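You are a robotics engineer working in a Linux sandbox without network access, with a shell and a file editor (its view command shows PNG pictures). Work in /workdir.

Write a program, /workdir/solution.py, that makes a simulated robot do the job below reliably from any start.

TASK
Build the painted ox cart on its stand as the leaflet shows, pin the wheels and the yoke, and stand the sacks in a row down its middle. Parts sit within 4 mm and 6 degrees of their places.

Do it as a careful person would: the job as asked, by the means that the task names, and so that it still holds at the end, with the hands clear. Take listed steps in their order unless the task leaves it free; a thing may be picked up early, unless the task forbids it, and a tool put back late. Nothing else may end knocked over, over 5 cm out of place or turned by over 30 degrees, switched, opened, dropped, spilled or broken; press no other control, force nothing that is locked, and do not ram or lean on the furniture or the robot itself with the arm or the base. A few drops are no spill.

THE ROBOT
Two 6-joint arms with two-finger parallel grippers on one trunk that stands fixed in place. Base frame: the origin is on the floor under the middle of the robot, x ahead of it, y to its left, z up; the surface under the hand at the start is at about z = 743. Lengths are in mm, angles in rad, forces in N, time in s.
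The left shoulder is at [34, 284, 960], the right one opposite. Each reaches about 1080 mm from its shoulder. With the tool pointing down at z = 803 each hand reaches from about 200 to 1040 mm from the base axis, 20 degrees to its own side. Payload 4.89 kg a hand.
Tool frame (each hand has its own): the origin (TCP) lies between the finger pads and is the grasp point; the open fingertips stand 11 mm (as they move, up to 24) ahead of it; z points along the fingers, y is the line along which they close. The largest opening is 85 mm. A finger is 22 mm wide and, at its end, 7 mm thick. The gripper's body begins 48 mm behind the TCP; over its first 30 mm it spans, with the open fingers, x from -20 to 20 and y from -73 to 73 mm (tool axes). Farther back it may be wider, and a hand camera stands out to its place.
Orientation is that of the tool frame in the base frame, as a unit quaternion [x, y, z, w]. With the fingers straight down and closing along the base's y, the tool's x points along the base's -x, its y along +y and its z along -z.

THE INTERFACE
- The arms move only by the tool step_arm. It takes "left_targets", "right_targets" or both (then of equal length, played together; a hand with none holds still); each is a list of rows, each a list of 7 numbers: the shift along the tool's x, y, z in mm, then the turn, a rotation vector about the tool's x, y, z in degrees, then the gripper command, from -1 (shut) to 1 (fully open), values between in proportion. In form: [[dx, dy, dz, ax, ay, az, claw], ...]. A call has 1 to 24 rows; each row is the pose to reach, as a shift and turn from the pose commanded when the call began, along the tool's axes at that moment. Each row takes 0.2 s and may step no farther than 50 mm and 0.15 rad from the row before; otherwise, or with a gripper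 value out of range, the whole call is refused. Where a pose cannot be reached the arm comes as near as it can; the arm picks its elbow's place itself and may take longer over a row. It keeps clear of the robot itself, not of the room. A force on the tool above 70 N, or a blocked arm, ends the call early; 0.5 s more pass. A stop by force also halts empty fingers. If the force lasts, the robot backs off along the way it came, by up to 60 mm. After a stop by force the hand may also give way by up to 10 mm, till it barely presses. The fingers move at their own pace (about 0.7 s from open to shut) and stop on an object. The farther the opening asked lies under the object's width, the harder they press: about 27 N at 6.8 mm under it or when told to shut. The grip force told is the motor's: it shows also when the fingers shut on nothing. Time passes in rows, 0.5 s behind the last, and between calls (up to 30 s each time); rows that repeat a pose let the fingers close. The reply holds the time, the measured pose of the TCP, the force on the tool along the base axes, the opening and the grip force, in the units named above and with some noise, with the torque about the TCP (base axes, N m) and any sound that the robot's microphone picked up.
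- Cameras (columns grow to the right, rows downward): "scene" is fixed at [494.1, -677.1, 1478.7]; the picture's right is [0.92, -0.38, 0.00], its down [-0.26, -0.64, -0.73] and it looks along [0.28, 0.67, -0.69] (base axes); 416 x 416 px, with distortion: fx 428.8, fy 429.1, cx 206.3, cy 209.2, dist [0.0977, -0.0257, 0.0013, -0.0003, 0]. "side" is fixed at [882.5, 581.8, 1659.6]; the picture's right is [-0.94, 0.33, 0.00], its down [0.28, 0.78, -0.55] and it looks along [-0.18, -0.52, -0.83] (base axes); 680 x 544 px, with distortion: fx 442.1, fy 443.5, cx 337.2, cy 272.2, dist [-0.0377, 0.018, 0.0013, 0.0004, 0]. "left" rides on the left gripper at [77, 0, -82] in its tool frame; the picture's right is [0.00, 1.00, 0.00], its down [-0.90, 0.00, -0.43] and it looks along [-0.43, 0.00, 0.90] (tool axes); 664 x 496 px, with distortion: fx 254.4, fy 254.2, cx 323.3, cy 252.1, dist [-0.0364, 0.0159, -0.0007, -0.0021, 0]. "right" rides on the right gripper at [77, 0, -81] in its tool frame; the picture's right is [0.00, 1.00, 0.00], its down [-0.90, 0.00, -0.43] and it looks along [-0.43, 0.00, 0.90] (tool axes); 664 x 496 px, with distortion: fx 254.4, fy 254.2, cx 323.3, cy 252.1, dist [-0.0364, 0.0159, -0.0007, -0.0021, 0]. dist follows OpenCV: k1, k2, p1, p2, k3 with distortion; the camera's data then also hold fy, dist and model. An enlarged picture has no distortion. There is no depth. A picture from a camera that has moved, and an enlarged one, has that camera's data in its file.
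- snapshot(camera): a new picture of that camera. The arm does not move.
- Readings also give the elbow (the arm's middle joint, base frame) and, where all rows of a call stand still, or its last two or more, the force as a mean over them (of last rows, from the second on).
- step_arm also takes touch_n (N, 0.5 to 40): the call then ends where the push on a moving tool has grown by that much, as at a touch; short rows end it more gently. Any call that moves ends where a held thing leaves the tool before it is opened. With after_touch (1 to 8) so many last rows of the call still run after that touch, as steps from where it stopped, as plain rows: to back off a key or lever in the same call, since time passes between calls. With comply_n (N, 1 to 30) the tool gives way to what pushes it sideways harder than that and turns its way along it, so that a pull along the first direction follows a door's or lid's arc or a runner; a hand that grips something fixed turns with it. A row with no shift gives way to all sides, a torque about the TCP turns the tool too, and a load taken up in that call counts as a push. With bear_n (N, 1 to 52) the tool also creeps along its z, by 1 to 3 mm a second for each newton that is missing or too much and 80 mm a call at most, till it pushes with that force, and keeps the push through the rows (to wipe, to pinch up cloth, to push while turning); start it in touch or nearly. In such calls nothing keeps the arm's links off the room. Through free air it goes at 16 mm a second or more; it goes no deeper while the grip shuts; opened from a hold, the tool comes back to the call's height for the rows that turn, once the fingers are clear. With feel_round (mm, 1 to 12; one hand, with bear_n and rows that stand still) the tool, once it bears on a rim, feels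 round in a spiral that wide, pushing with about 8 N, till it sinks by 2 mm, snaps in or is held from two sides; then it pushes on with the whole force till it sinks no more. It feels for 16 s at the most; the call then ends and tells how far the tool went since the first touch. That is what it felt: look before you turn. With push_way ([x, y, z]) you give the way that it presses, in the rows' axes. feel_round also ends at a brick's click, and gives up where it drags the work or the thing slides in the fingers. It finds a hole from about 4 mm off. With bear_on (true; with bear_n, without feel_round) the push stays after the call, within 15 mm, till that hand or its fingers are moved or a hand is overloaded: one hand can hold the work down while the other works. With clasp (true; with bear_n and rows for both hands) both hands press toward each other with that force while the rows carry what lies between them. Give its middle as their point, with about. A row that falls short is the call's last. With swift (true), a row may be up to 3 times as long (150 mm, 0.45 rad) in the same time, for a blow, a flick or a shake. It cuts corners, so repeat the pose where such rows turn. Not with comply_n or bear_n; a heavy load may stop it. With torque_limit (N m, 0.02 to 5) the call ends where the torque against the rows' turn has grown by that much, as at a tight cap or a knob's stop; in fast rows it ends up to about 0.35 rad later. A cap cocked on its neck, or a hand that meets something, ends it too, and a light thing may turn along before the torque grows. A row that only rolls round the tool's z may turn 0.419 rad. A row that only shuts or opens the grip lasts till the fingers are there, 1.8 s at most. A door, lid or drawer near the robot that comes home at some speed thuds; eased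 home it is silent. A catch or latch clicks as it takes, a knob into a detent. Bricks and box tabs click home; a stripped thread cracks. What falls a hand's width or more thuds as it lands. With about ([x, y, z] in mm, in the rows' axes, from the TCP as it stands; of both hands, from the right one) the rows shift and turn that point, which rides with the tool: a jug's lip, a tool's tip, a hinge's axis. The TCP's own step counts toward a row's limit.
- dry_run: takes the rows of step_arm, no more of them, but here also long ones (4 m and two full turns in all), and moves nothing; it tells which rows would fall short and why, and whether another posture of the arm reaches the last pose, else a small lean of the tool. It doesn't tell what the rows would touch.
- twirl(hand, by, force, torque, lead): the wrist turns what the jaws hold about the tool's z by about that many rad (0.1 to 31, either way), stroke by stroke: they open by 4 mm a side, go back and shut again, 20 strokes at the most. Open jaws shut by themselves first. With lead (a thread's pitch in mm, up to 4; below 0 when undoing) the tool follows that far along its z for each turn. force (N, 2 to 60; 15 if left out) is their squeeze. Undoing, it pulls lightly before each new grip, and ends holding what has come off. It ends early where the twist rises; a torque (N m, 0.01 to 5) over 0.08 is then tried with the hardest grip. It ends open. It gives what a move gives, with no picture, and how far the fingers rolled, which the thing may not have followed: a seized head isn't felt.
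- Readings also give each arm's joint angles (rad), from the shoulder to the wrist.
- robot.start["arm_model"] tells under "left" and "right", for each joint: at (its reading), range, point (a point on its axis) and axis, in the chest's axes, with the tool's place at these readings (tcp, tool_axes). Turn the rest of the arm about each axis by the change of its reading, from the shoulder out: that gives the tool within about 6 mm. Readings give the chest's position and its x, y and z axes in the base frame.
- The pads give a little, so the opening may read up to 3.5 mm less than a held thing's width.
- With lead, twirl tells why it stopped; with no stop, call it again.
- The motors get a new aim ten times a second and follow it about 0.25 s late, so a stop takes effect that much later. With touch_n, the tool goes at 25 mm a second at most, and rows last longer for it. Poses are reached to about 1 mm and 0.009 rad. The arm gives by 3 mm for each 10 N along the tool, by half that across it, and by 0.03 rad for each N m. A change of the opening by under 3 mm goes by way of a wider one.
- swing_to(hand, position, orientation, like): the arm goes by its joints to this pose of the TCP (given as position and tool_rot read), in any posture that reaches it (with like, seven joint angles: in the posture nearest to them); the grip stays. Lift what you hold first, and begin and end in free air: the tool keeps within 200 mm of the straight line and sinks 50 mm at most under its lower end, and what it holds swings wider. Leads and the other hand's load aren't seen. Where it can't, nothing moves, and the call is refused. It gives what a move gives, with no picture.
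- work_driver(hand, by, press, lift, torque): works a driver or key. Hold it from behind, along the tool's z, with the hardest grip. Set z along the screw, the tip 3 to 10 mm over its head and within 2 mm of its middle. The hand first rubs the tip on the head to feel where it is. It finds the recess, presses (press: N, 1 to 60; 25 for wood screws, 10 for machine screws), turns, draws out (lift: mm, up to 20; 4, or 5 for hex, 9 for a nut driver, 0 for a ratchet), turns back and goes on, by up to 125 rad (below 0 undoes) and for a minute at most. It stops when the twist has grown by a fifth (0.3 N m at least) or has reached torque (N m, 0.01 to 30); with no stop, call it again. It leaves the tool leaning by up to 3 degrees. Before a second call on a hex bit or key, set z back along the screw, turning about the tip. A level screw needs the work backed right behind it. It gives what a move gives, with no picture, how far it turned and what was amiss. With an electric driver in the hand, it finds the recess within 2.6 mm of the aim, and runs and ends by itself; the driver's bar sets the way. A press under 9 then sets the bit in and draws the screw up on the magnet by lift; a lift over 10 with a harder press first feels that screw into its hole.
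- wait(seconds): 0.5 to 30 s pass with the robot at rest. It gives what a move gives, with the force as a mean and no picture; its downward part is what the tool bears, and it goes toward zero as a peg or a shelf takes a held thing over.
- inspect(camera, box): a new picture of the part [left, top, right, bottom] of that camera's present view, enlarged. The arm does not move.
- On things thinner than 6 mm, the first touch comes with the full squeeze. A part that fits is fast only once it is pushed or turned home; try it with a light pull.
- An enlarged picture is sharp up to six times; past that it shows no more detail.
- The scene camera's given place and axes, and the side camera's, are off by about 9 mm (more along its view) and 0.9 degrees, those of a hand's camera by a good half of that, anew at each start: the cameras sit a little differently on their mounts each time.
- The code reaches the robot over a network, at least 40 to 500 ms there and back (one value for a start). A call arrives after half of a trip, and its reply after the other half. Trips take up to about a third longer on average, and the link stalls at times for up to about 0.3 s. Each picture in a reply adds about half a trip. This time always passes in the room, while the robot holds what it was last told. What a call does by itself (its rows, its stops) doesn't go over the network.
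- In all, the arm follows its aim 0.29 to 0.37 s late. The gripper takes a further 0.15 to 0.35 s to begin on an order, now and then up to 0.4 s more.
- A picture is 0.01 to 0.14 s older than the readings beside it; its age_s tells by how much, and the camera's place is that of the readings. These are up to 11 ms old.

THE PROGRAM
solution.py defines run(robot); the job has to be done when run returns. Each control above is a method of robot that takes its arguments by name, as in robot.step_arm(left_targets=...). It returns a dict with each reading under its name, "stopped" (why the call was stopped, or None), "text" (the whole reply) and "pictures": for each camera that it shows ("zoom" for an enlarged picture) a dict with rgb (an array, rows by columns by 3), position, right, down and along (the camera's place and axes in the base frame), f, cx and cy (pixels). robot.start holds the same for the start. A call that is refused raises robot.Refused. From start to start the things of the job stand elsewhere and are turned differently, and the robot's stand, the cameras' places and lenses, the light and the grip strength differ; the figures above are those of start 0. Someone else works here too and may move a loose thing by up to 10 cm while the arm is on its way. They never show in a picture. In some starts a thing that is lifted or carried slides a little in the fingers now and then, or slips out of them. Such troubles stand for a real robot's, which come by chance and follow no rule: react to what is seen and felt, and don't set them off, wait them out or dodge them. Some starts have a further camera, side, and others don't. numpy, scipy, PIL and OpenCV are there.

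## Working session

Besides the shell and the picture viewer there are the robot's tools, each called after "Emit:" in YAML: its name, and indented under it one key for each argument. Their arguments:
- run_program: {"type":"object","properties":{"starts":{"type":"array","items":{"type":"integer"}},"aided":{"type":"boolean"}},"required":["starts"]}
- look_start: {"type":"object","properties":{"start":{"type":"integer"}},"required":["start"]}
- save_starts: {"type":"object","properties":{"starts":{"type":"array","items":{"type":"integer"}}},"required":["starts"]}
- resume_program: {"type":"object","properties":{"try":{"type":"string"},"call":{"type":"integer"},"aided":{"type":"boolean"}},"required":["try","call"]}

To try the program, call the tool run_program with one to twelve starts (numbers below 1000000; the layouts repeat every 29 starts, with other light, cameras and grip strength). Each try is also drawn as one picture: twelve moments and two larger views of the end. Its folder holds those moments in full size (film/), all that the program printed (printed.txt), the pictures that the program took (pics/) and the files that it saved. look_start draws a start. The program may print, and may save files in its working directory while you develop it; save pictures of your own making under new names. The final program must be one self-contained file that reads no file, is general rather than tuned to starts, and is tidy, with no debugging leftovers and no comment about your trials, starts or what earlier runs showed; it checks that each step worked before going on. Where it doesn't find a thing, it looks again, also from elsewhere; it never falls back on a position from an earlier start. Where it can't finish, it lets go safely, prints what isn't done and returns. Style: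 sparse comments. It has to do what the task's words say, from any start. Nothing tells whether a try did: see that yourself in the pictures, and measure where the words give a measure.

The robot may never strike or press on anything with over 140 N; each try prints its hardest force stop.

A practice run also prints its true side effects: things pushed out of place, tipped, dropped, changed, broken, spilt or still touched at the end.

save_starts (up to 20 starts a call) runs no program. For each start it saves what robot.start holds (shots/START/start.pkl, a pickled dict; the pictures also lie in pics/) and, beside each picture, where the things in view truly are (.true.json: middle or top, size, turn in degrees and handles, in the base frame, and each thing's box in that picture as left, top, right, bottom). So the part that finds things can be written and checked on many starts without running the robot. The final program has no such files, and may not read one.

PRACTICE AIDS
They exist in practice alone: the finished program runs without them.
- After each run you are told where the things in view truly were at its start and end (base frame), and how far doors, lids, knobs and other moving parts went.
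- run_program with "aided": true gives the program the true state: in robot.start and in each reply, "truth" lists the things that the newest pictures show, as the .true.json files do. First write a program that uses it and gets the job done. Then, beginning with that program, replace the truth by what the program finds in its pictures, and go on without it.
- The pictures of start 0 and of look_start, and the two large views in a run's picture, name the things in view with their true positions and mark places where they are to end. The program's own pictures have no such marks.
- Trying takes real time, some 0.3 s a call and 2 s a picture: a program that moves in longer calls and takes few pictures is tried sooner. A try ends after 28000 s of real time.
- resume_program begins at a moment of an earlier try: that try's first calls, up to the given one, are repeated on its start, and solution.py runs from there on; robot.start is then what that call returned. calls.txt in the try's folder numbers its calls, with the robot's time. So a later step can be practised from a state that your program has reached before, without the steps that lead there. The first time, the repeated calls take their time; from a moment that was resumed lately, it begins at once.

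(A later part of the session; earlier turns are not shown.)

```bash
cd /workdir && cat src/a_head.py src/i_build.py
```

```text
"""Builds the painted ox cart: stakes, gates and sides, wheels, pins, yoke and sacks."""
import collections
import copy
import functools
import itertools

import cv2
import numpy as np
from scipy import ndimage
from scipy.spatial import distance
from scipy.spatial.transform import Rotation

HANDS = ('left', 'right')
UP = np.array([0.0, 0.0, 1.0])


# ---------------------------------------------------------------- poses (4 x 4, mm)

def pose(p=(0, 0, 0), R=None):
    T = np.eye(4)
    T[:3, 3] = p
    if R is not None:
        T[:3, :3] = R
    return T


def shift(x=0.0, y=0.0, z=0.0):
    return pose((x, y, z))


def turn(axis, degrees):
    i, j = {'x': (1, 2), 'y': (2, 0), 'z': (0, 1)}[axis]
    c, s = np.cos(np.radians(degrees)), np.sin(np.radians(degrees))
    T = np.eye(4)
    T[i, i], T[i, j], T[j, i], T[j, j] = c, -s, s, c
    return T


def inv(T):
    return pose(-T[:3, :3].T @ T[:3, 3], T[:3, :3].T)


def apply(T, P):
    return np.asarray(P, float) @ T[:3, :3].T + T[:3, 3]


def twist(v):
    """Pose from a shift in mm and a rotation vector in degrees."""
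    return pose(v[:3], Rotation.from_rotvec(v[3:], degrees=True).as_matrix())


def untwist(T):
    return np.r_[T[:3, 3], Rotation.from_matrix(T[:3, :3]).as_rotvec(degrees=True)]


def apart(A, B):
    """Distance in mm and angle in degrees between two poses."""
    v = untwist(inv(A) @ B)
    return np.linalg.norm(v[:3]), np.linalg.norm(v[3:])


def moved(T, d):
    return pose(d) @ T


def unit(v):
    return v / np.maximum(np.linalg.norm(v, axis=-1, keepdims=True), 1e-12)


def angle(a, b):
    return np.degrees(np.arccos(np.clip(unit(a) @ unit(b), -1, 1)))


def heading(T):
    return np.degrees(np.arctan2(T[1, 0], T[0, 0]))


def by_cost(option):
    return option[0]


def by_gain(option):
    return -option[0]


VERBOSE = False  #dev
# ---------------------------------------------------------------- handling the parts

IN_HAND = (3, 0.8, 3, 1.2, 5, 1.2)
IN_SLOT = (0.7, 0.7, 0.2, 1, 1, 2)
ON_TABLE = (4, 4, 0.3, 0.5, 0.5, 6)
IN_SEAT = (0.3, 0.3, 0.1, 0.4, 0.4, 1.5)
LEANING = (2, 2, 0.7, 1.5, 1.5, 3)
ANY_WAY = (3, 3, 3, 4, 4, 4)
SEEN = 0.42


def spun_like(kind, T, model):
    """T, turned as the kind allows to be most like the model."""
    if not kind.round:
        return min((T @ S for S in kind.same), key=lambda option: apart(option, model)[1])
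    R = T[:3, :3].T @ model[:3, :3]
    return T @ turn('z', np.degrees(np.arctan2(R[1, 0] - R[0, 1], R[0, 0] + R[1, 1])))


def spins(part):
    """The part's pose, and those that differ from it by a stake's grooves alone."""
    return [part.local @ spin for spin in turns(4 if part.kind is STAKE else 1)]


def bounds(thing):
    return apply(thing.at, thing.kind.corners)


def lies_flat(part):
    return any(angle(part.at[2, :3], rest[2, :3]) < 4 for rest in part.kind.rests) or part.kind.round and abs(part.at[2, 2]) < 0.07


def pad_middle(arm):
    return (finger_reach(arm.grasp.width) - 8) * UP


def mouths(seat):
    """Where the part's feet enter its seat."""
    out, travel = way_out(seat)
    return apply(seat.at, seat.kind.feet) + out * travel


def rims(seat):
    ring = np.c_[circle(12, 6), np.full(6, 2.0)] @ seat.at[:3, :3].T
    return (mouths(seat)[:, None] + ring).reshape(-1, 3)


class Hands(Cell):
    """Takes parts and puts them into their seats."""

    def __init__(self, robot):
        super().__init__(robot)
        self.doubts = []

    def seat_of(self, part):
        """The seat in which the part sits, if any."""
        for seat in self.seats:
            if seat.kind is part.kind and part.parent is self.stand:
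                off, turned = part.kind.apart(part.at, seat.at)
                if off < 3.2 and turned < (12 if part.kind is PIN else 5):
                    return seat
        return None

    def doubt(self, thing, why):
        if thing not in self.doubts:
            self.doubts.append(thing)
        return Mishap(why)

    def best_fit(self, part, starts, measure):
        """Measures the part from each of these poses on, and leaves it as it fits best; the first is favoured."""
        tried = []
        for part.local in starts:
            tried.append((measure(), part.local))
        note('  fits', [t[0] for t in tried]) if len(tried) > 1 else 0  #dev
        support, part.local = tried[np.argmax([support + 0.04 * (k == 0) for k, (support, _) in enumerate(tried)])]
        return support

    def sight(self, arm, part):
        """Measures a part that lies before the open hand."""
        views, holder = [self.look(arm, bounds(part), 25)], part.parent
        before, start = part.at, part.local
        if holder:
            self.fit(views, [holder, *self.riders(holder)], [holder.play((3, 3, 0.01, 0.01, 0.01, 1))], (6, 3, 1.5))
        spread = SLIDING if part is self.stand else IN_SLOT if holder else ON_TABLE if lies_flat(part) else LEANING
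        measure = lambda: self.fit(views, [part], [part.play(spread)], FINE[1:] if holder else (6, *FINE))[0]
        support = self.best_fit(part, spins(part), measure)
        if holder and support < 0.7:
            foot = pose(apply(start, part.kind.centre) * (1, 1, 0) - way_out(part)[1] * UP)
            leans = [foot @ turn(axis, lean) @ inv(foot) @ start for axis in 'xy' for lean in (3, -3)]
            support = self.best_fit(part, [start, *leans], measure)
        note('sight', part.kind.name, support, untwist(inv(before) @ part.at))  #dev
        if support < SEEN - 0.035 * self.variety:
            part.local = start
            raise self.doubt(part, f'the {part.kind.name} is not where it was')
        if part.kind.apart(before, part.at)[1] > 25:
            raise self.doubt(part, f'the {part.kind.name} is turned another way')

    def find_in_hand(self, arm, views, watchers):
        """Measures how the held part lies in the fingers, between which it may have slid or turned."""
        part, pads = arm.held, pose(pad_middle(arm))
        slid = itertools.product(((0, 0), (0, 8), (8, 0), (-8, 0)), (0, 15, -15, 35, -35))
        starts = [pads @ shift(x, 0, z) @ turn('y', a) @ inv(pads) @ arm.hold for (x, z), a in slid]
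        twins = [arm.hold @ twin for twin in part.kind.twins]
        tried = []
        for part.local in starts + [T for T in twins if depth_in(part.kind.blocks, apply(inv(T), pads[None, :3, 3]))[0] < 5]:
            unknowns = [part.play(IN_HAND, apply(inv(part.local), pads[:3, 3]))] + [each.play() for each in watchers[1:]]
            support, = self.fit(views, [part], unknowns, (7, *FINE))
            tried.append((support + 0.08 * (not tried) - 0.1 * (len(tried) >= len(starts)), part.local))
            if tried[0][0] > 0.76:
                break
        support, local = max(tried, key=by_cost)
        note('in hand', len(tried), support, untwist(local @ arm.grasp.settled))  #dev
        part.local = spun_like(part.kind, local, arm.hold) if support > SEEN else arm.hold
        return support > SEEN

    def keep_hold(self, arm):
        """Takes the measured lie of the held part as the one to go by, if it has slid; true if so."""
        slid = np.any(np.array(arm.held.kind.apart(arm.hold, arm.held.local)) > (2.5, 4))
        if slid:
            arm.hold = arm.held.local
        return slid

    def come_to(self, part, arm, grasp, stance):
        """Brings the open hand before a part that lies, and gives the pose in which to grip it."""
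        seat = part.at @ stance.spin
        grip = seat @ grasp.T
        self.make_way(arm, [grip, grip @ shift(z=-BACK), arm.raised(grip, 60)])
        arm.opening = min(grasp.span + 2 * stance.gap, OPEN)
        self.go(arm, grip @ shift(z=-BACK))
        self.sight(arm, part)
        return spun_like(part.kind, part.at, seat) @ grasp.T

    def seize(self, part, arm, grasp, grip):
        """Closes the open hand on a part."""
        opening = arm.opening
        try:
            arm.line(grip @ shift(z=-48))
            if arm.run([grip @ shift(z=-d) for d in (42, 36, 30, 24, 18, 13, 9, 6, 4, 2, 1, 0)], comply_n=30, touch_n=5):
                note('touch on the way in', untwist(inv(grip) @ arm.at), arm.force)  #dev
                if apart(arm.at, grip)[0] > 3:
                    raise self.doubt(part, f'the hand met something on its way to the {part.kind.name}')
                arm.line(moved(arm.at, 1.5 * UP))
            arm.grip(0)
            note('grip', arm.width, untwist(inv(grip) @ arm.at), arm.force)  #dev
            if not max(grasp.width - (5 if grasp.mounts else 10), 1.5) < arm.width < grasp.span + 2.5:
                raise self.doubt(part, f'the grip on the {part.kind.name} is wrong')
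        except Mishap:
            self.missed[arm, grasp] += 1
            self.release(arm, opening)
            raise

    def release(self, arm, opening):
        arm.grip(min(opening, OPEN))
        arm.line(arm.at @ shift(z=-BACK))

    def pick(self, part, plan):
        arm, grasp = plan.arm, plan.grasp
        grip = self.come_to(part, arm, grasp, plan.take)
        self.seize(part, arm, grasp, grip)
        out, travel = way_out(part)
        hover = moved(arm.at, out * (travel + HOVER))
        way = [hover, moved(hover, plan.aside)] if plan.aside.any() else [hover]
        lie, low = (part.local, part.parent), lowest(carry(part.at, part.kind.balls))
        arm.take_up(part, grasp, grip)
        sag = max(low - lowest(carry(part.at, part.kind.balls)), 0)
        if any(arm.line(T, 5, touch_n=15) for T in way) or arm.line(arm.raised(way[-1], RISE + sag), touch_n=15):
            (part.local, part.parent), arm.held = lie, None
            self.missed[arm, grasp] += 1
            arm.line(grip, 5, touch_n=5)
            self.release(arm, grasp.span + 2 * plan.take.gap)
            raise self.doubt(part, f'the {part.kind.name} is stuck')

    def drag(self, part, arm, touch, way):
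        """Draws a part along its support, with the shut fingertips pressed on it."""
        above = moved(touch, 8 * UP)
        self.make_way(arm, [touch, moved(touch, way), above @ shift(z=-BACK)])
        arm.opening = 0
        self.go(arm, above @ shift(z=-BACK))
        self.doubts.append(part)
        try:
            if not arm.line(above, 5, touch_n=4):
                arm.line(moved(touch, -6 * UP), 1.5, touch_n=2)
                start = arm.at
                arm.line(moved(start, way), 4, bear_n=4, push_way=[float(k) for k in -start[2, :3]])
                note('drag', way, (arm.at - start)[:3, 3], arm.force)  #dev
                part.hand_to(None)
                part.local = moved(part.local, way)
        finally:
            arm.line(moved(arm.at, (above - arm.at)[2, 3] * UP))
            self.release(arm, 0)

    def hand_over(self, giver, meeting):
        """Passes the held part to the other hand."""
        part, taker, grasp = giver.held, self.other(giver), meeting.grasp
        goal = meeting.place @ inv(part.local)
        self.make_way(giver, [goal])
        self.go(giver, goal)
        taker.opening = min(grasp.span + 2 * GAPS[0], OPEN)
        before = part.at @ meeting.stance.spin @ grasp.T @ shift(z=-BACK)
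        self.go(taker, before @ shift(z=-STAGE))
        taker.line(before, touch_n=5)
        if not self.find_in_hand(giver, [self.look(arm, bounds(part), 25) for arm in (giver, taker)], [giver, taker]):
            raise Mishap(f'the {part.kind.name} is not seen in the hand')
        self.keep_hold(giver)
        grip = part.at @ meeting.stance.spin @ grasp.T
        if hands_gap(giver.at, giver.grasp.span, grip, grasp.span) < 2.5 or any(taker.joints(T) is None for T in approach(grip)):
            raise Mishap(f'the {part.kind.name} has turned in the hand')
        self.seize(part, taker, grasp, grip)
        giver.held = None
        taker.take_up(part, grasp, grip)
        self.release(giver, giver.grasp.span + 2 * GAPS[0])
        self.park(giver)

    def guides(self, seat):
        """The parts on the cart that take the feet of the part for this seat, with their own seats."""
        return [(t, self.seat_of(t)) for t in self.riders(seat.parent)
                if self.seat_of(t) and depth_in(t.blocks(), mouths(seat)).min() < 1]

    def walls(self, seat):
        """The parts that hide the cart's bed round this seat, and so have to tell where the cart is."""
        return [t for t in self.riders(seat.parent) if seat.kind is SACK and t.kind in (STAKE, GATE, SIDE)]

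    def gauge(self, arm, seat, watchers, reaches=FINE):
        """Measures the held part against its seat, in the pictures of these arms."""
        part, stand = arm.held, self.stand
        P = np.concatenate([bounds(part), rims(seat)])
        guides, walls = [guide for guide, _ in self.guides(seat)], self.walls(seat)
        views = [self.look(each, P, 55 if walls else 14) for each in watchers]
        before = {thing: thing.local for thing in [stand, *guides]}

        def measure():
            for thing, local in before.items():
                thing.local = local
            unknowns = [part.play(IN_HAND, apply(inv(part.local), pad_middle(arm))), stand.play(SLIDING, apply(inv(stand.at), P.mean(0)))]
            unknowns += [each.play() for each in watchers] + [guide.play(IN_SEAT, np.zeros(3)) for guide in guides]
            return self.fit(views, [part, stand, *guides, *walls], unknowns, reaches)

        part.local = arm.hold
        support = measure()
        if support[0] < 0.68 and len(views) > 1:
            self.find_in_hand(arm, views, watchers)
            support = measure()
        part.local = spun_like(part.kind, part.local, arm.hold)
        note('gauge', len(views), support, 'in hand', untwist(part.local @ arm.grasp.T), 'holder', untwist(inv(before[stand]) @ stand.local)[[0, 1, 5]])  #dev
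        if np.mean(sorted(support[1:])[-3:]) < SEEN:
            stand.local, part.local = before[stand], arm.hold
            raise self.doubt(stand, 'the stand is not where it was')
        if support[0] < SEEN:
            part.local = arm.hold
            raise Mishap(f'the {part.kind.name} is not seen in the hand')
        return self.keep_hold(arm)

    def entry(self, seat):
        """The seat's pose, shifted as its guides are."""
        P, local = mouths(seat), []
        for guide, place in self.guides(seat):
            p = P[depth_in(guide.blocks(), P).argmin()]
            q = apply(guide.at @ inv(spun_like(guide.kind, place.at, guide.at)), p)
            local.append(apply(inv(seat.at), [p, q]))
        if not local:
            return seat.at
        p, q = np.array(local).swapaxes(0, 1)
        slope = np.diff(q[:, 1] - p[:, 1])[0] / np.diff(p[:, 0])[0] if len(p) == 2 else 0
        return seat.at @ shift(*(q - p).mean(0)[:2]) @ turn('z', np.degrees(slope))

    def hold_stance(self, arm, seat):
        stance = Planner(self, arm.held).put(arm, arm.present_grasp(), seat)
        if not np.isfinite(stance.cost):
            raise Mishap(f'the {seat.kind.name} cannot be put there as it is held')
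        return stance

    def watch(self, arm, seat, path):
        """Brings the other arm to where it sees what this one's own camera can't tell."""
        P = rims(seat)
        eyes = [(path[1] @ NOMINAL_MOUNT)[:3, 3]]
        if len(seat.kind.feet) > 1:
            eyes = [P.mean(0) + 200 * seat.at[:3, k] for k in (0, 0, 2)]
        watcher = self.view_from([self.other(arm)], P, without=[arm.held], beside=path, across=eyes)
        return [watcher] if watcher else []

    def lay(self, arm, spot):
        """Sets the held part down on the table, by feel."""
        part, stance = arm.held, self.hold_stance(arm, spot)
        goal = spot.at @ stance.spin @ inv(part.local)
        above = arm.raised(goal, RISE + part.kind.radius / 2)
        self.make_way(arm, [above, goal, goal @ shift(z=-BACK)])
        self.go(arm, above)
        if not arm.line(moved(goal, 10 * UP), 5, touch_n=4):
            arm.line(moved(goal, -3 * UP), 2, touch_n=4)
        self.let_loose(arm, arm.grasp.span + 2 * stance.gap)
        part.local = spot.at @ stance.spin

    def let_loose(self, arm, opening):
        part, arm.held = arm.held, None
        part.hand_to(None)
        self.doubts.append(part)
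        self.release(arm, opening)

    def mount(self, arm, seat):
        """Slides the held part into its seat and lets go."""
        part = arm.held
        out, travel = way_out(seat)
        aim = lambda height, probe=SAME: moved(self.entry(seat), out * height) @ probe @ stance.spin @ inv(part.local)
        for _ in range(3):
            stance = self.hold_stance(arm, seat)
            path = [arm.raised(aim(travel + HOVER), RISE), aim(travel + HOVER), aim(0), aim(0) @ shift(z=-BACK)]
            self.make_way(arm, path)
            self.go(arm, path[0])
            watchers = [arm] + self.watch(arm, seat, path)
            if not self.gauge(arm, seat, watchers, (7, *FINE)):
                break
        try:
            self.insert(arm, seat, aim, stance.drop, watchers)
        except Mishap:
            if arm.width > 2:
                height = (arm.at - aim(0))[:3, 3] @ out
                arm.line(moved(arm.at, out * max(travel + HOVER - height, 0)))
                arm.line(arm.raised(arm.at, RISE))
            raise
        arm.held = None
        part.local, part.parent = seat.local @ stance.spin, self.stand
        self.release(arm, arm.grasp.span + 2 * stance.gap)
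        self.confirm(part, seat, watchers)

    def insert(self, arm, seat, aim, drop, watchers):
        part = arm.held
        out, travel = way_out(seat)
        lever, end = 2 * np.abs(part.kind.feet[:, 0]).max(), drop or -1.2
        left = lambda: (arm.at - aim(0))[:3, 3] @ out
        if arm.line(aim(travel + HOVER), 5, touch_n=5):
            raise Mishap(f'the {part.kind.name} met something on its way')
        for attempt in range(9):
            probe = SAME
            if attempt in (0, 1, 5):
                self.gauge(arm, seat, watchers)
            else:
                x, a, b = self.chance.normal(size=3) * (0.35 + 0.05 * attempt)
                probe = shift(x, (a + b) / 2 if lever else a) @ turn('z', np.degrees((a - b) / lever) if lever else 0)
            hover = aim(travel + HOVER, probe)
            arm.line(hover, 3)
            arm.settle(hover, apply(part.local, part.kind.feet.mean(0)))
            start = arm.at
            off = untwist(inv(hover @ part.local) @ start @ part.local)  #dev
            slow = np.arange(travel + HOVER - 1, max(travel - 5, end), -1.0)
            heights = [*slow, *np.linspace(slow[-1], end, int((slow[-1] - end) / 4) + 2)[1:]]
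            touched = arm.run([moved(start, out * (h - travel - HOVER)) for h in heights], comply_n=30, touch_n=4)
            note('insert', attempt, 'off', off, 'short', left(), touched, 'then', untwist(inv(aim(left()) @ part.local) @ part.at), arm.force)  #dev
            for _ in range(2):
                if left() > drop + 1.5 and (not touched or left() < travel - 6):
                    touched = arm.line(moved(arm.at, out * (end - left())), 2, touch_n=4, comply_n=2 if touched else 30)
                    note('push', left(), touched, arm.force)  #dev
            if left() < drop + 1.5:
                return
            arm.line(moved(arm.at, out * (travel + HOVER - left())), 5)
        raise Mishap(f'the {part.kind.name} does not go in')

    def confirm(self, part, seat, watchers):
        """Looks whether the part has stayed where it was put."""
        stand, walls = self.stand, self.walls(seat)
        views = [self.look(each, bounds(part), 55 if walls else 22) for each in watchers]
        unknowns = [part.play(ANY_WAY), stand.play(SLIDING, apply(inv(stand.at), part.centre))]
        support = self.fit(views, [part, stand, *walls], unknowns + [each.play() for each in watchers])
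        if part.kind is STAKE:
            self.best_fit(part, spins(part), lambda: self.fit(views, [part], [part.play(IN_SEAT)], FINE[1:])[0])
        part.local = spun_like(part.kind, part.local, seat.local)
        note('confirm', support, untwist(inv(spun_like(part.kind, seat.local, part.local)) @ part.local))  #dev
        if min(support[0], max(support[1:])) < SEEN or not self.seat_of(part):
            raise self.doubt(part, f'the {part.kind.name} does not sit right')
```

```bash
cd /workdir && cat src/e_arm.py src/j_run.py | head -c 29500
```

```text
# ---------------------------------------------------------------- the arms

UPPER_ARM, FOREARM, WRIST_OFFSET, WRIST, TOOL = 425.0, 392.0, 134.0, 100.0, 242.0
JOINT_LOW = np.array([-2.9, -1.5, 0.3, -1.1, 0.3, -2.98])
JOINT_HIGH = np.array([2.9, 1.9, 2.75, 4.7, 2.84, 2.98])
FLANGE = pose(R=np.array([[-1, 0, 0], [0, 0, -1], [0, -1, 0.0]]))
MIRROR = np.diag([1.0, -1, 1, 1])
OPEN, HEADROOM = 85.0, TABLE + 95
NO_LOAD = np.zeros((0, 4))


def chain(a, b, radius, gap):
    """Balls (x, y, z, radius) along a line."""
    n = int(np.linalg.norm(np.subtract(b, a)) / gap) + 2
    return np.c_[np.linspace(a, b, n), np.full(n, radius)]


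def carry(T, balls):
    return np.c_[apply(T, balls[:, :3]), balls[:, 3]]


def linkage(width):
    """Lines (y0, z0, y1, z1, radius, half breadth) of one finger, the pad first."""
    h, tip = width / 2, finger_reach(width)
    swing = np.arctan2(tip + 33, h - 5.7) - 0.99
    crank = (30.6 + 31.7 * np.cos(swing), -83.5 + 31.7 * np.sin(swing))
    return [(h + 3.7, tip - 3.7, h + 3.7, tip - 35, 3.7, 11), (h + 8.5, tip - 11, h + 8.5, tip - 42, 5, 8),
            (h + 8, tip - 44.5, h + 25.5, tip - 51, 7.5, 16), (13.2, -77.5, h + 7.5, tip - 44.5, 6.5, 19.5),
            (h + 25.5, tip - 51, *crank, 7.5, 15), (*crank, 30.6, -83.5, 8, 15)]


@functools.lru_cache(None)
def hand_balls(width):
    """The hand with its camera, as balls in the tool frame."""
    balls = [chain((0, 0, -112), (0, 0, -250), 44, 25), chain((0, -18, -84), (0, 18, -84), 25, 18),
             chain(CAMERA_BODY - (0, 9, 0), CAMERA_BODY + (0, 9, 0), 27, 20), chain((75, 0, -103), (35, 0, -124), 9, 12),
             chain((-41, 0, -96), (-41, 0, -108), 25, 20)]
    balls += [chain((x, side * (width / 2 + 1.2), finger_reach(width) - 1), (x, side * (width / 2 + 6.5), finger_reach(width) - 1), 1.2, 9)
              for x in (-10, 10) for side in (1, -1)]
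    for y0, z0, y1, z1, r, half in linkage(width):
        for side, x in itertools.product((1, -1), (r - half, 0, half - r)):
            balls.append(chain((x, side * y0, z0), (x, side * y1, z1), r, 1.7 * r))
    return np.concatenate(balls)


@functools.lru_cache(None)
def hand_mesh(width):
    """The hand as it blocks a camera's view."""
    mesh = Mesh().box(-23, 23, -42, 42, -140, -66, PLAIN, plain=True)
    mesh.prism(circle(41, 10), -300, -95, PLAIN, plain=True).box(-58, -30, -17, 17, -120, -83, PLAIN, plain=True)
    mesh.box(-19, 19, -15, 15, -32, -8, PLAIN, NOMINAL_MOUNT, plain=True)
    across = turn('y', 90) @ turn('z', 90)
    for y0, z0, y1, z1, r, half in linkage(width):
        for side in (1, -1):
            a, b = np.array([side * y0, z0]), np.array([side * y1, z1])
            d = unit(b - a) * (r + 0.8)
            e = np.array([-d[1], d[0]])
            mesh.prism(np.array([a - d - e, b + d - e, b + d + e, a - d + e]), -half - 0.8, half + 0.8,
                       PLAIN, across, plain=True)
    return mesh


def gap_between(a, b):
    return (distance.cdist(a[:, :3], b[:, :3]) - a[:, 3:] - b[:, 3]).min()


def lowest(balls):
    return (balls[:, 2] - balls[:, 3]).min()


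def padded(balls):
    """An arm's balls, its links thickened by the room that the robot itself keeps round them."""
    return balls + np.outer(np.arange(len(balls)) < Arm.LINK_BALLS, (0, 0, 0, 18))


class Room:
    """Blocks, and the other arm's balls, to keep clear of."""

    def __init__(self, blocks, balls=None):
        self.poses, self.half, self.round = (np.array(k) for k in zip(*blocks))
        extent = (np.abs(self.poses[:, :3, :3]) @ self.half[..., None])[..., 0]
        self.low, self.high = self.poses[:, :3, 3] - extent, self.poses[:, :3, 3] + extent
        self.balls = balls

    def gaps(self, balls):
        """The gap to each block and, last, to the other arm, in mm and told up to 40."""
        gaps = np.full(len(self.poses) + 1, 40.0)
        reach = balls[:, 3:] + 40
        near = ((balls[:, :3] - reach < self.high[:, None]) & (balls[:, :3] + reach > self.low[:, None])).all(2)
        i, j = np.flatnonzero(near.any(1)), near.any(0)
        if len(i):
            gaps[i] = (signed_distance(self.poses[i], self.half[i], self.round[i], balls[j, :3]) - balls[j, 3]).min(1)
        if self.balls is not None:
            gaps[-1] = gap_between(padded(balls), self.balls) - 12
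        return np.minimum(gaps, 40)

    def clearance(self, balls):
        return self.gaps(balls).min()


class Camera:
    def __init__(self):
        self.error, self.offset = np.eye(4), np.eye(4)
        self.white = np.ones(3, np.float32)


class Mishap(Exception):
    """A step went wrong and has to be begun again."""


class Arm:
    """One arm: its kinematics, its readings and its moves."""

    def __init__(self, robot, name):
        self.robot, self.name = robot, name
        self.flip = np.eye(4) if name == 'left' else MIRROR
        self.side = self.flip[1, 1]
        start = robot.start
        self.base = np.add(start['arm_model'][name]['point'][0], start['chest position']) * [1, self.side, 1]
        self.camera = Camera()
        self.read(start)
        self.opening = self.width
        self.bias, self.bumped, self.hindered = SAME, False, False
        self.held = self.grasp = self.hold = None
        self.troubles = 0

    def read(self, reply):
        get = lambda key: reply[f'{self.name}_{key}']
        self.sensed = pose(get('position'), Rotation.from_quat(get('tool_rot')).as_matrix())
        self.width = float(get('width'))
        self.force = np.array(reply.get(f'{self.name}_mean force', get('force')), float)
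        self.stopped = reply['stopped']

    @property
    def at(self):
        return self.camera.offset @ self.sensed

    def play(self, spread=(0.6, 0.6, 0.6, 0.25, 0.25, 0.25)):
        """An unknown for fit: the hand may be off its readings by about spread."""
        frame = pose(self.sensed[:3, 3])
        return lambda x: setattr(self.camera, 'offset', self.bias @ frame @ twist(x) @ inv(frame)), spread

    def joints(self, T, slack=0.0):
        """Joint angles for this tool pose with the elbow up, or None."""
        T = self.flip @ T @ self.flip
        w = T[:3, 3] - TOOL * T[:3, 2] - self.base
        if np.hypot(w[0], w[1]) < 2 * WRIST_OFFSET:
            return None
        q1 = -np.arctan2(w[1], w[0]) - np.arcsin(WRIST_OFFSET / np.hypot(w[0], w[1]))
        A = turn('z', np.degrees(q1))[:3, :3]
        w, R = A @ w, A @ T[:3, :3]
        q5, phi = np.arccos(np.clip(-R[1, 2], -1, 1)), np.arctan2(-R[0, 2], -R[2, 2])
        M = (turn('y', np.degrees(phi)) @ turn('x', np.degrees(q5)) @ FLANGE)[:3, :3].T @ R
        a, b = w[0] - WRIST * np.cos(phi), w[2] + WRIST * np.sin(phi)
        c = (a * a + b * b - UPPER_ARM ** 2 - FOREARM ** 2) / (2 * UPPER_ARM * FOREARM)
        if abs(c) > 1:
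            return None
        q3 = np.arccos(c)
        q2 = np.arctan2(a, b) - np.arctan2(FOREARM * np.sin(q3), UPPER_ARM + FOREARM * c)
        q = np.array([q1, q2, q3, q2 + q3 - phi, q5, -np.arctan2(M[1, 0], M[0, 0])])
        return q if np.all((q > JOINT_LOW - slack) & (q < JOINT_HIGH + slack)) else None

    def frames(self, q):
        """Shoulder, elbow, first wrist joint and tool, of the arm taken as a left one."""
        q = np.degrees(q)
        shoulder = pose(self.base) @ turn('z', -q[0]) @ turn('y', q[1])
        elbow = shoulder @ shift(z=UPPER_ARM) @ turn('y', q[2])
        wrist = elbow @ shift(z=FOREARM) @ turn('y', -q[3])
        tool = wrist @ shift(WRIST, -WRIST_OFFSET) @ turn('x', q[4]) @ shift(y=-TOOL) @ FLANGE @ turn('z', -q[5])
        return shoulder, elbow, wrist, tool

    def tool(self, q):
        return self.flip @ self.frames(q)[3] @ self.flip

    LINKS = (chain((0, -138, 0), (0, -138, UPPER_ARM), 66, 70),
             chain((0, -7, 0), (0, -7, FOREARM), 54, 45),
             np.concatenate([chain((0, 8, 0), (0, -WRIST_OFFSET, 0), 52, 35),
                             chain((-15, -WRIST_OFFSET, 0), (WRIST, -WRIST_OFFSET, 0), 52, 35)]))
    LINK_BALLS = sum(map(len, LINKS))

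    def balls(self, q, width=None, load=None):
        *links, tool = self.frames(q)
        if load is None:
            load = carry(self.held.local, self.held.kind.balls) if self.held else NO_LOAD
        hand = [hand_balls(round(max(self.width, self.opening) if width is None else width)), load]
        return np.concatenate([carry(self.flip @ T, b) for T, b in zip(links, self.LINKS)]
                              + [carry(self.flip @ tool @ self.flip, np.concatenate(hand))])

    LINK_MESHES = (Mesh().prism(circle(64, 8), -60, UPPER_ARM + 60, PLAIN, plain=True),
                   Mesh().prism(circle(50, 8), -50, FOREARM + 45, PLAIN, plain=True),
                   Mesh().box(-48, WRIST, -46, 46, -46, 46, PLAIN, plain=True))

    def solids(self):
        offsets = (-138, -7, -WRIST_OFFSET)
        return [(hand_mesh(round(self.width)), self.at)] + [
            (mesh, self.flip @ T @ shift(y=y) @ self.flip) for mesh, T, y in zip(self.LINK_MESHES, self.frames(self.q), offsets)]

    @property
    def q(self):
        return self.joints(self.at, slack=1.0)

    def run(self, poses, **options):
        """Runs through tool poses, each a row; true if it ended at a touch."""
        claw = float(np.clip(2 * self.opening / OPEN - 1, -1, 1))
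        origin = self.at
        for i in range(0, len(poses), 24):
            rows = [[*map(float, untwist(inv(origin) @ T)), claw] for T in poses[i:i + 24]]
            reply = self.robot.step_arm(**{self.name + '_targets': rows}, **options)
            self.read(reply)
            if self.stopped:
                if 'as much as was asked' not in self.stopped:
                    self.bumped = 'left the tool' not in self.stopped
                    raise Mishap(f'{self.name} arm: {self.stopped}')
                break
            origin = poses[i:i + 24][-1]
            if 'would meet' in reply['text'] and apart(self.at, origin)[0] > 3:
                self.hindered = True
                raise Mishap(f'the {self.name} arm is hindered by the other')
        return bool(self.stopped)

    def line(self, goal, step=8.0, **options):
        """A straight, exact move; with touch_n it ends at a touch."""
        if 'bear_n' not in options:
            options.setdefault('comply_n', 30)
        start = self.at
        v = untwist(inv(start) @ goal)
        n = int(max(np.linalg.norm(v[:3]) / step, np.linalg.norm(v[3:]) / min(step, 5))) + 1
        return self.run([start @ twist(v * (i + 1) / n) for i in range(n)], **options)

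    def settle(self, goal, point, within=0.3, tries=3):
        """Shifts the tool till a point that rides with it is where goal has it."""
        for _ in range(tries):
            miss = apply(goal, point) - apply(self.at, point)
            if np.linalg.norm(miss) < within:
                break
            self.line(moved(self.at, miss))

    def grip(self, opening):
        self.opening = opening
        self.run([self.at] * 2)

    def take_up(self, part, grasp, grip):
        """Enters the part as held by a hand that was to be at grip; the fingers have set it square between them."""
        slid = untwist(inv(self.at) @ grip) * (1, 0, 1, 0, 1, 0)
        part.local, part.parent = twist(slid) @ inv(grasp.settled), self
        self.held, self.grasp, self.hold, self.troubles = part, grasp, part.local, 0

    def present_grasp(self):
        grasp = copy.copy(self.grasp)
        grasp.settled = inv(self.held.local)
        return grasp

    def between(self, qa, qb, step, bend):
        """Joint angles from qa to qb, so close that the tool steps no more than step mm and bend degrees."""
        n = 1
        while True:
            qs = np.linspace(qa, qb, n + 1)
            tools = [self.tool(q) for q in qs]
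            worst = max(max(np.divide(apart(a, b), (step, bend))) for a, b in zip(tools, tools[1:]))
            if worst <= 1:
                return list(qs[1:])
            n = int(n * worst) + 1

    def raised(self, T, lift):
        """The pose lifted, and drawn toward the shoulder as far as its reach needs."""
        inward = unit((self.base * [1, self.side, 1] - T[:3, 3]) * [1, 1, 0])
        options = [moved(T, lift * (UP + k * inward)) for k in (0, 0.25, 0.5, 1)]
        return next((T for T in options if self.joints(T) is not None), options[-1])

    def route(self, room, goal):
        """Joint angles of a clear way to goal, or None."""
        qa, qb = self.q, self.joints(goal)
        if qa is None or qb is None:
            return None
        ends = [(self.tool(q), room.gaps(self.balls(q)), lowest(self.balls(q))) for q in (qa, qb)]
        if ends[1][1].min() < -1 or ends[1][1][-1] < 5:
            return None

        def clear(stops, margin=14.0, headroom=HEADROOM):
            if any(q is None for q in stops):
                return False
            for q in (q for a, b in zip(stops, stops[1:]) for q in self.between(a, b, 16, 5)):
                p, balls = self.tool(q)[:3, 3], self.balls(q)
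                need = np.min([gaps - 1.5 + 0.1 * np.linalg.norm(p - E[:3, 3]) for E, gaps, _ in ends], 0)
                floor = min([headroom] + [z - 10 + 0.5 * np.linalg.norm((p - E[:3, 3])[:2]) for E, _, z in ends])
                if lowest(balls) < floor or np.any(room.gaps(balls) < np.minimum(need, margin)):
                    return False
            return True

        def exits(q, T, gaps, low):
            """Ways from one end of the route into the open: straight up or, from under something, aside first."""
            ways = [[q]] + [[q, self.joints(self.raised(T, lift), 0.05)] for lift in (40, 90, 150, 230)]
            ways = list(itertools.takewhile(clear, ways))
            for margin, far, slope, yaw in itertools.product((14, 5), (40, 80, 140), (0.6, 0), turns(8)):
                if len(ways) > 3:
                    break
                aside = moved(T, far * (yaw[:3, 0] + slope * UP))
                way = [q, self.joints(aside, 0.05), self.joints(self.raised(aside, 130), 0.05)]
                if clear(way, margin, low - 3):
                    ways.append(way)
            return ways

        if clear([qa, qb]):
            return [qa, qb]
        pairs = itertools.product(*(enumerate(exits(q, *end)) for q, end in zip((qa, qb), ends)))
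        pairs = [(a, b[::-1]) for _, a, b in sorted(((i + j, a, b) for (i, a), (j, b) in pairs), key=by_cost)]
        chance = np.random.default_rng(0)
        middles = np.clip((qa + qb) / 2 + chance.normal((-0.1, -0.25, 0, 0, 0, 0), 0.25, (150, 6)), JOINT_LOW, JOINT_HIGH)
        middles = sorted(middles, key=lambda q: sum(apart(self.tool(q), T)[0] for T, *_ in ends))
        detours = [(pairs[chance.integers(len(pairs))], [middle]) for middle in middles]
        for (a, b), via in [(pair, []) for pair in pairs] + detours:
            if clear([a[-1], *via, b[0]]):
                return a + via + b
        return None

    def follow(self, stops):
        self.camera.offset = self.bias
        step = 24 if self.held else 36
        qs = [q for a, b in zip(stops, stops[1:]) for q in self.between(a, b, step, 6.5)]
        if len(qs) > 1:
            qs = [(stops[0] + qs[0]) / 2] + qs
        before = ([stops[0]] + qs)[-2]
        qs[-1:] = [before + (qs[-1] - before) * k for k in (0.6, 0.85, 0.95, 1.0)]
        return self.run([self.tool(q) for q in qs])


# ---------------------------------------------------------------- the job

class Builder(Hands):

    def __init__(self, robot):
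        super().__init__(robot)
        self.steps, self.sweeps, self.in_vain, self.drawn = [], 1, 0, np.zeros(3)

    def loose(self, kind):
        return [t for t in self.things if t.kind is kind and not self.seat_of(t)]

    def open_seats(self, seats):
        taken = [self.seat_of(t) for t in self.things]
        return [seat for seat in seats if seat not in taken]

    def views_round(self, centre, reach, earlier=()):
        """Three pictures of the flat tops round a point, mainly of what the earlier ones don't show twice."""
        low, high = np.maximum(centre - reach, WORK_LOW), np.minimum(centre + reach, WORK_HIGH)
        P = fill([block(low[0], high[0], low[1], high[1], TABLE, TABLE)], reach / 7)
        P = np.array([(*p[:2], level + 6) for p in P for level in self.levels(p)])
        P = P[depth_in(self.blocks(), P) > 0]
        solids = [(t.kind.mesh, t.at) for t in self.things]
        hidden = sum((view.sees(P, solids) for view in earlier), np.zeros(len(P))) < 2
        return self.views_of(P[hidden] if hidden.any() else P, 3, 30, ranges=(300, 380), steep=35 if earlier else 50)

    def next_sweep(self):
        self.sweeps += 1
        return self.sweep(self.sweeps)

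    def locate(self, holder, views):
        """Finds the stand or a rack in the pictures, where it was or pushed aside; true if it is there."""
        group, start = [holder, *self.riders(holder)], holder.local

        def measure():
            self.fit(views, group, [holder.play((8, 8, 0.01, 0.01, 0.01, 3))], COARSE[1:])
            support = self.fit(views, group, [holder.play(SLIDING)], (4, 2, 1.5))
            note('locate', holder.kind.name, support, untwist(inv(start) @ holder.local)[[0, 1, 5]])  #dev
            return (support[0] + max(support)) / 2

        support = measure()
        if support < 0.8:
            members = [(t.kind, t.local) for t in group[:0:-1]] + [(holder.kind, SAME)]
            everything, self.things = self.things, [t for t in self.things if t not in group]
            found = self.find_large(views, members, Evidence(views, self.things).pushed(members[-7:], start))
            self.things = everything
            if found:
                support = self.best_fit(holder, [holder.local, found[0].local], measure)
        if support < 0.64:
            holder.local = start
        return support >= 0.64

    def refind_holder(self, holder):
        """Finds the stand or a rack anew, with what it bears."""
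        middle, views = apply(holder.at, holder.kind.mesh.middle), []
        for reach in (180, 260, 180):
            views += self.views_round(middle, reach, views)
            if self.locate(holder, views):
                return
        raise self.doubt(holder, f'the {holder.kind.name} is not found')

    def lodge(self, part):
        """Enters a part that was found, with the stand or a rack if it sticks in a seat or slot."""
        self.things.append(part)
        for home in self.homes(part.kind):
            out, travel = way_out(home)
            off = part.centre - home.centre
            if np.linalg.norm(np.cross(off, out)) < 8 and -4 < off @ out < travel and angle(part.at[:3, 2], home.at[:3, 2]) < 15:
                part.hand_to(home.parent)

    def look_closely(self, guess):
        """Finds a part at or near the pose of guess, or gives None."""
        kind, views, reach = guess.kind, [], 30 + guess.kind.radius / 3
        for count in (2, 1):
            views = self.views_of(bounds(guess), count, 35, earlier=views)
            found = self.search(kind, views, guess.centre - reach, guess.centre + reach, guess=guess)
            note('close', kind.name, len(views), [(t.centre, t.at[:3, 2], kind.apart(t.at, guess.at)) for t in found])  #dev
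            if found and np.all(np.array(kind.apart(found[0].at, guess.at)) < (6, 12)):
                break
        return found[0] if found else None

    def look_for(self, kind, centre):
        """Looks for a part round a point, and then all over the table."""
        centre, views, checked = np.clip(centre, WORK_LOW, WORK_HIGH), [], []
        for reach in (180, 240, np.inf):
            views += self.views_round(centre, reach, views) if np.isfinite(reach) else self.next_sweep()
            margin = np.array([reach + 40, reach + 40, np.inf])
            low, high = np.maximum(WORK_LOW - (60, 0, 0), centre - margin), np.minimum(WORK_HIGH + (100, 0, 160), centre + margin)
            for guess in self.search(kind, views, low, high, 2, 0.25):
                if all(np.linalg.norm(guess.centre - p) > 15 for p in checked):
                    checked.append(guess.centre)
                    found = self.look_closely(guess)
                    if found:
                        return found
        self.in_vain += 1
        return None

    def examine(self, part):
        """Makes sure where a part is."""
        if part.parent is not None:
            self.refind_holder(part.parent)
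            views, start = self.views_of(bounds(part), 2, 22, [part]), part.local
            support = self.best_fit(part, spins(part), lambda: self.fit(views, [part], [part.play(ANY_WAY)], (6, *FINE))[0])
            note('examine', part.kind.name, support, untwist(inv(start) @ part.local))  #dev
            if support > SEEN + 0.1:
                part.hand_to(None)
                self.things.remove(part)
                return self.lodge(part)
            part.local = start
        self.things.remove(part)
        found = self.look_closely(part) or self.look_for(part.kind, part.centre)
        note('looked for', part.kind.name, found and (found.centre, found.at[:3, 2], found.centre - part.centre))  #dev
        if found:
            self.lodge(found)

    def find_fallen(self, arm):
        """Looks for what has slipped out of the hand, and whether it has upset anything on the cart."""
        part, arm.held = arm.held, None
        self.things.remove(part)
        arm.grip(40)
        centre = part.centre
        found = self.look_for(part.kind, centre)
        note('fallen', part.kind.name, centre, found and (found.centre, found.at[:3, 2], found.at[:3, 0]))  #dev
        if found:
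            self.lodge(found)
        if depth_in(self.stand.blocks()[:2], (centre * (1, 1, 0) + self.stand.centre * UP)[None])[0] < part.kind.radius + 20:
            self.review()

    def clear_doubts(self):
        for arm in self.arms:
            if arm.held:
                arm.grip(0)
                if arm.width < 2:
                    self.find_fallen(arm)
            if arm.hindered:
                arm.hindered = False
                self.park(self.other(arm))
            if arm.bumped:
                arm.bumped = False
                self.doubts += [t for t in self.things if t.kind in (STAND, RACK)]
            if arm.held and self.doubts and self.doubts != [arm.held]:
                self.park(arm)
        while self.doubts:
            thing = self.doubts.pop()
            if thing.kind in (STAND, RACK):
                self.refind_holder(thing)
            elif thing in self.things and thing.parent not in self.arms:
                self.examine(thing)

    def slide_stand(self, way):
        """Draws the stand along the table by its tongue."""
        stand, room = self.stand, self.room()
        ends = [Thing(STAND, moved(stand.at, d)) for d in (0 * way, way)]
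        options = []
        for arm, grasp in itertools.product(self.arms, STAND.grasps):
            here = best_stance(arm, room, grasp.T, grasp.span, ends[0])
            there = best_stance(arm, self.room(without=[stand, *self.riders(stand)]), grasp.T, grasp.span, ends[1])
            options.append((grasp.cost + here.cost + there.cost, arm, grasp, here))
        cost, arm, grasp, stance = min(options, key=by_cost)
        if not np.isfinite(cost):
            raise Mishap('the stand cannot be taken hold of')
        self.seize(stand, arm, grasp, self.come_to(stand, arm, grasp, stance))
        start = arm.at
        try:
            arm.line(moved(start, way), 2, touch_n=25)
            note('slid', untwist(inv(start) @ arm.at), arm.force)  #dev
        finally:
            gone = (arm.at - start)[:3, 3] * (1, 1, 0)
            stand.local, self.drawn = moved(stand.local, gone), self.drawn + gone
            self.doubts.append(stand)
            self.release(arm, grasp.span + 2 * stance.gap)

    def way_nearer(self, parts, seat, cost):
        """The least shift of the stand that makes the seat easy to reach, or None."""
        stand, home = self.stand, self.stand.local
        others = [b for t in self.things if stand not in (t, t.parent) for b in t.blocks()]
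        plate = fill(stand.blocks()[2:3], 7)
        tight = min(depth_in(others, plate).min() - 0.5, 5)
        best = (cost - 1.5, None)
        for far, side in itertools.product((15, 25, 35, 44, 60, 80), (0, 25, -25)):
            way = -far * turn('z', side)[:3, 0]
            if all(depth_in(others, plate + k * way).min() > tight for k in (0.25, 0.5, 0.75, 1)):
                stand.local = moved(home, way)
                cost = min(Planner(self, part).move(part, seat).cost for part in parts)
                best = min(best, (cost + far / 25 + 3 * (far > 45), way), key=by_cost)
        stand.local = home
        return best[1]

    def let_go(self, arm):
        """Lowers the held part onto a free place by feel, however it lies in the hand."""
        for p, yaw in itertools.product(Planner(self, arm.held).places, (0, 90, -90)):
            stops = self.way_to(arm, tool_down(p + 200 * UP, yaw))
            if stops:
                arm.follow(stops)
                arm.line(moved(arm.at, -175 * UP), 5, touch_n=4)
                return self.let_loose(arm, arm.width + 25)
        raise Mishap(f'there is no place to set the {arm.held.kind.name} down')

    def carry_on(self, arm, seat):
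        """Does the next thing with a held part; after repeated troubles it is grasped anew."""
        arm.troubles += 1
        step = NO_STEP
        if arm.held.kind is seat.kind and arm.troubles < 5:
            step = Planner(self, arm.held).onward(arm, arm.present_grasp(), seat, mount=arm.troubles < 3)
        note('onward', arm.name, arm.troubles, step.cost, step.seat and step.seat.centre, step.meeting and step.meeting.place[:3, 3])  #dev
        if step.meeting:
            self.hand_over(arm, step.meeting)
        elif step.seat is seat:
            self.mount(arm, seat)
        elif step.seat:
            self.lay(arm, step.seat)
        else:
            self.let_go(arm)

    def fetch(self, seat):
        """Picks up a part for the seat, and mounts it if that can be done in one grasp."""
        kind, parts = seat.kind, self.loose(seat.kind)
        if not parts:
            found = self.look_for(kind, self.stand.centre)
            if found is None:
                raise Mishap(f'no {kind.name} is found')
            return self.lodge(found)
        seats = [seat] + [other for other in self.open_seats(self.seats) if other.kind is kind and other is not seat]
        planners = [Planner(self, part) for part in parts]
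        planner = share_out(planners, seats)
        plan = planner.move(planner.part, seat)
        if kind in (GATE, SIDE) and plan.cost > 5 and planner.part.parent and not self.drawn.any():
            way = self.way_nearer(parts, seat, plan.cost)
            note('draw nearer', plan.cost, way)  #dev
            if way is not None:
                return self.slide_stand(way)
        if plan.cost > 13:
            for other in [planner] + planners:
                detour = other.detour(seat, 2 * plan.cost)
                if detour.arm:
                    planner, plan = other, detour
                    break
        part = planner.part
        awkward = sum(self.missed.values()) > 2 and part.parent is None
        if plan.arm is None and not awkward:
            plan = planner.rescue()
        if plan.arm is None or awkward:
            self.missed.clear()
            dragging = planner.dragging()
            if dragging is None:
                raise self.doubt(part, f'no way is found to bring a {kind.name} to its place')
            return self.drag(part, *dragging)
        note('==', kind.name, plan.arm.name, plan.cost, plan.direct, part.centre, '->', seat.centre, 'z', (part.at @ plan.take.spin @ plan.grasp.T)[:3, 2], plan.take.gap, kind.grasps.index(plan.grasp) if plan.grasp in kind.grasps else plan.aside)  #dev
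        self.pick(part, plan)
        if plan.direct:
            plan.arm.troubles += 1
            self.mount(plan.arm, seat)

    def fill(self, seat):
        fails = self.in_vain = 0
        self.missed.clear()
        for _ in range(26):
            self.variety = min(1.5 * fails, 4)
            try:
                self.clear_doubts()
                if not self.open_seats([seat]) or fails > 10 or self.in_vain > 2:
                    break
                holder = next((arm for arm in self.arms if arm.held), None)
                self.carry_on(holder, seat) if holder else self.fetch(seat)
            except Mishap as mishap:
                print(f'Trying again: {mishap}.')
                note('mishap')  #dev
                fails += 1
        return not self.open_seats([seat])

    def review(self):
        """Looks the cart over from all sides, and doubts what doesn't seem to sit right."""
        if not self.riders(self.stand):
            return
        P = np.concatenate([bounds(t) for t in self.riders(self.stand)])
        views = self.views_of(P, 4, 10, self.riders(self.stand), (280, 350))
        self.fit(views, [self.stand], [self.stand.play(SLIDING)], (4, 2, 1))
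        for part in self.riders(self.stand):
            start = part.local
            support, = self.fit(views, [part], [part.play((1.5, 1.5, 1.5, 2, 2, 2))], (3, 1.5, 1))
            note('review', part.kind.name, support, untwist(inv(start) @ part.local))  #dev
            if support < SEEN or not self.seat_of(part):
                self.doubts.append(part)
            part.local = star
```

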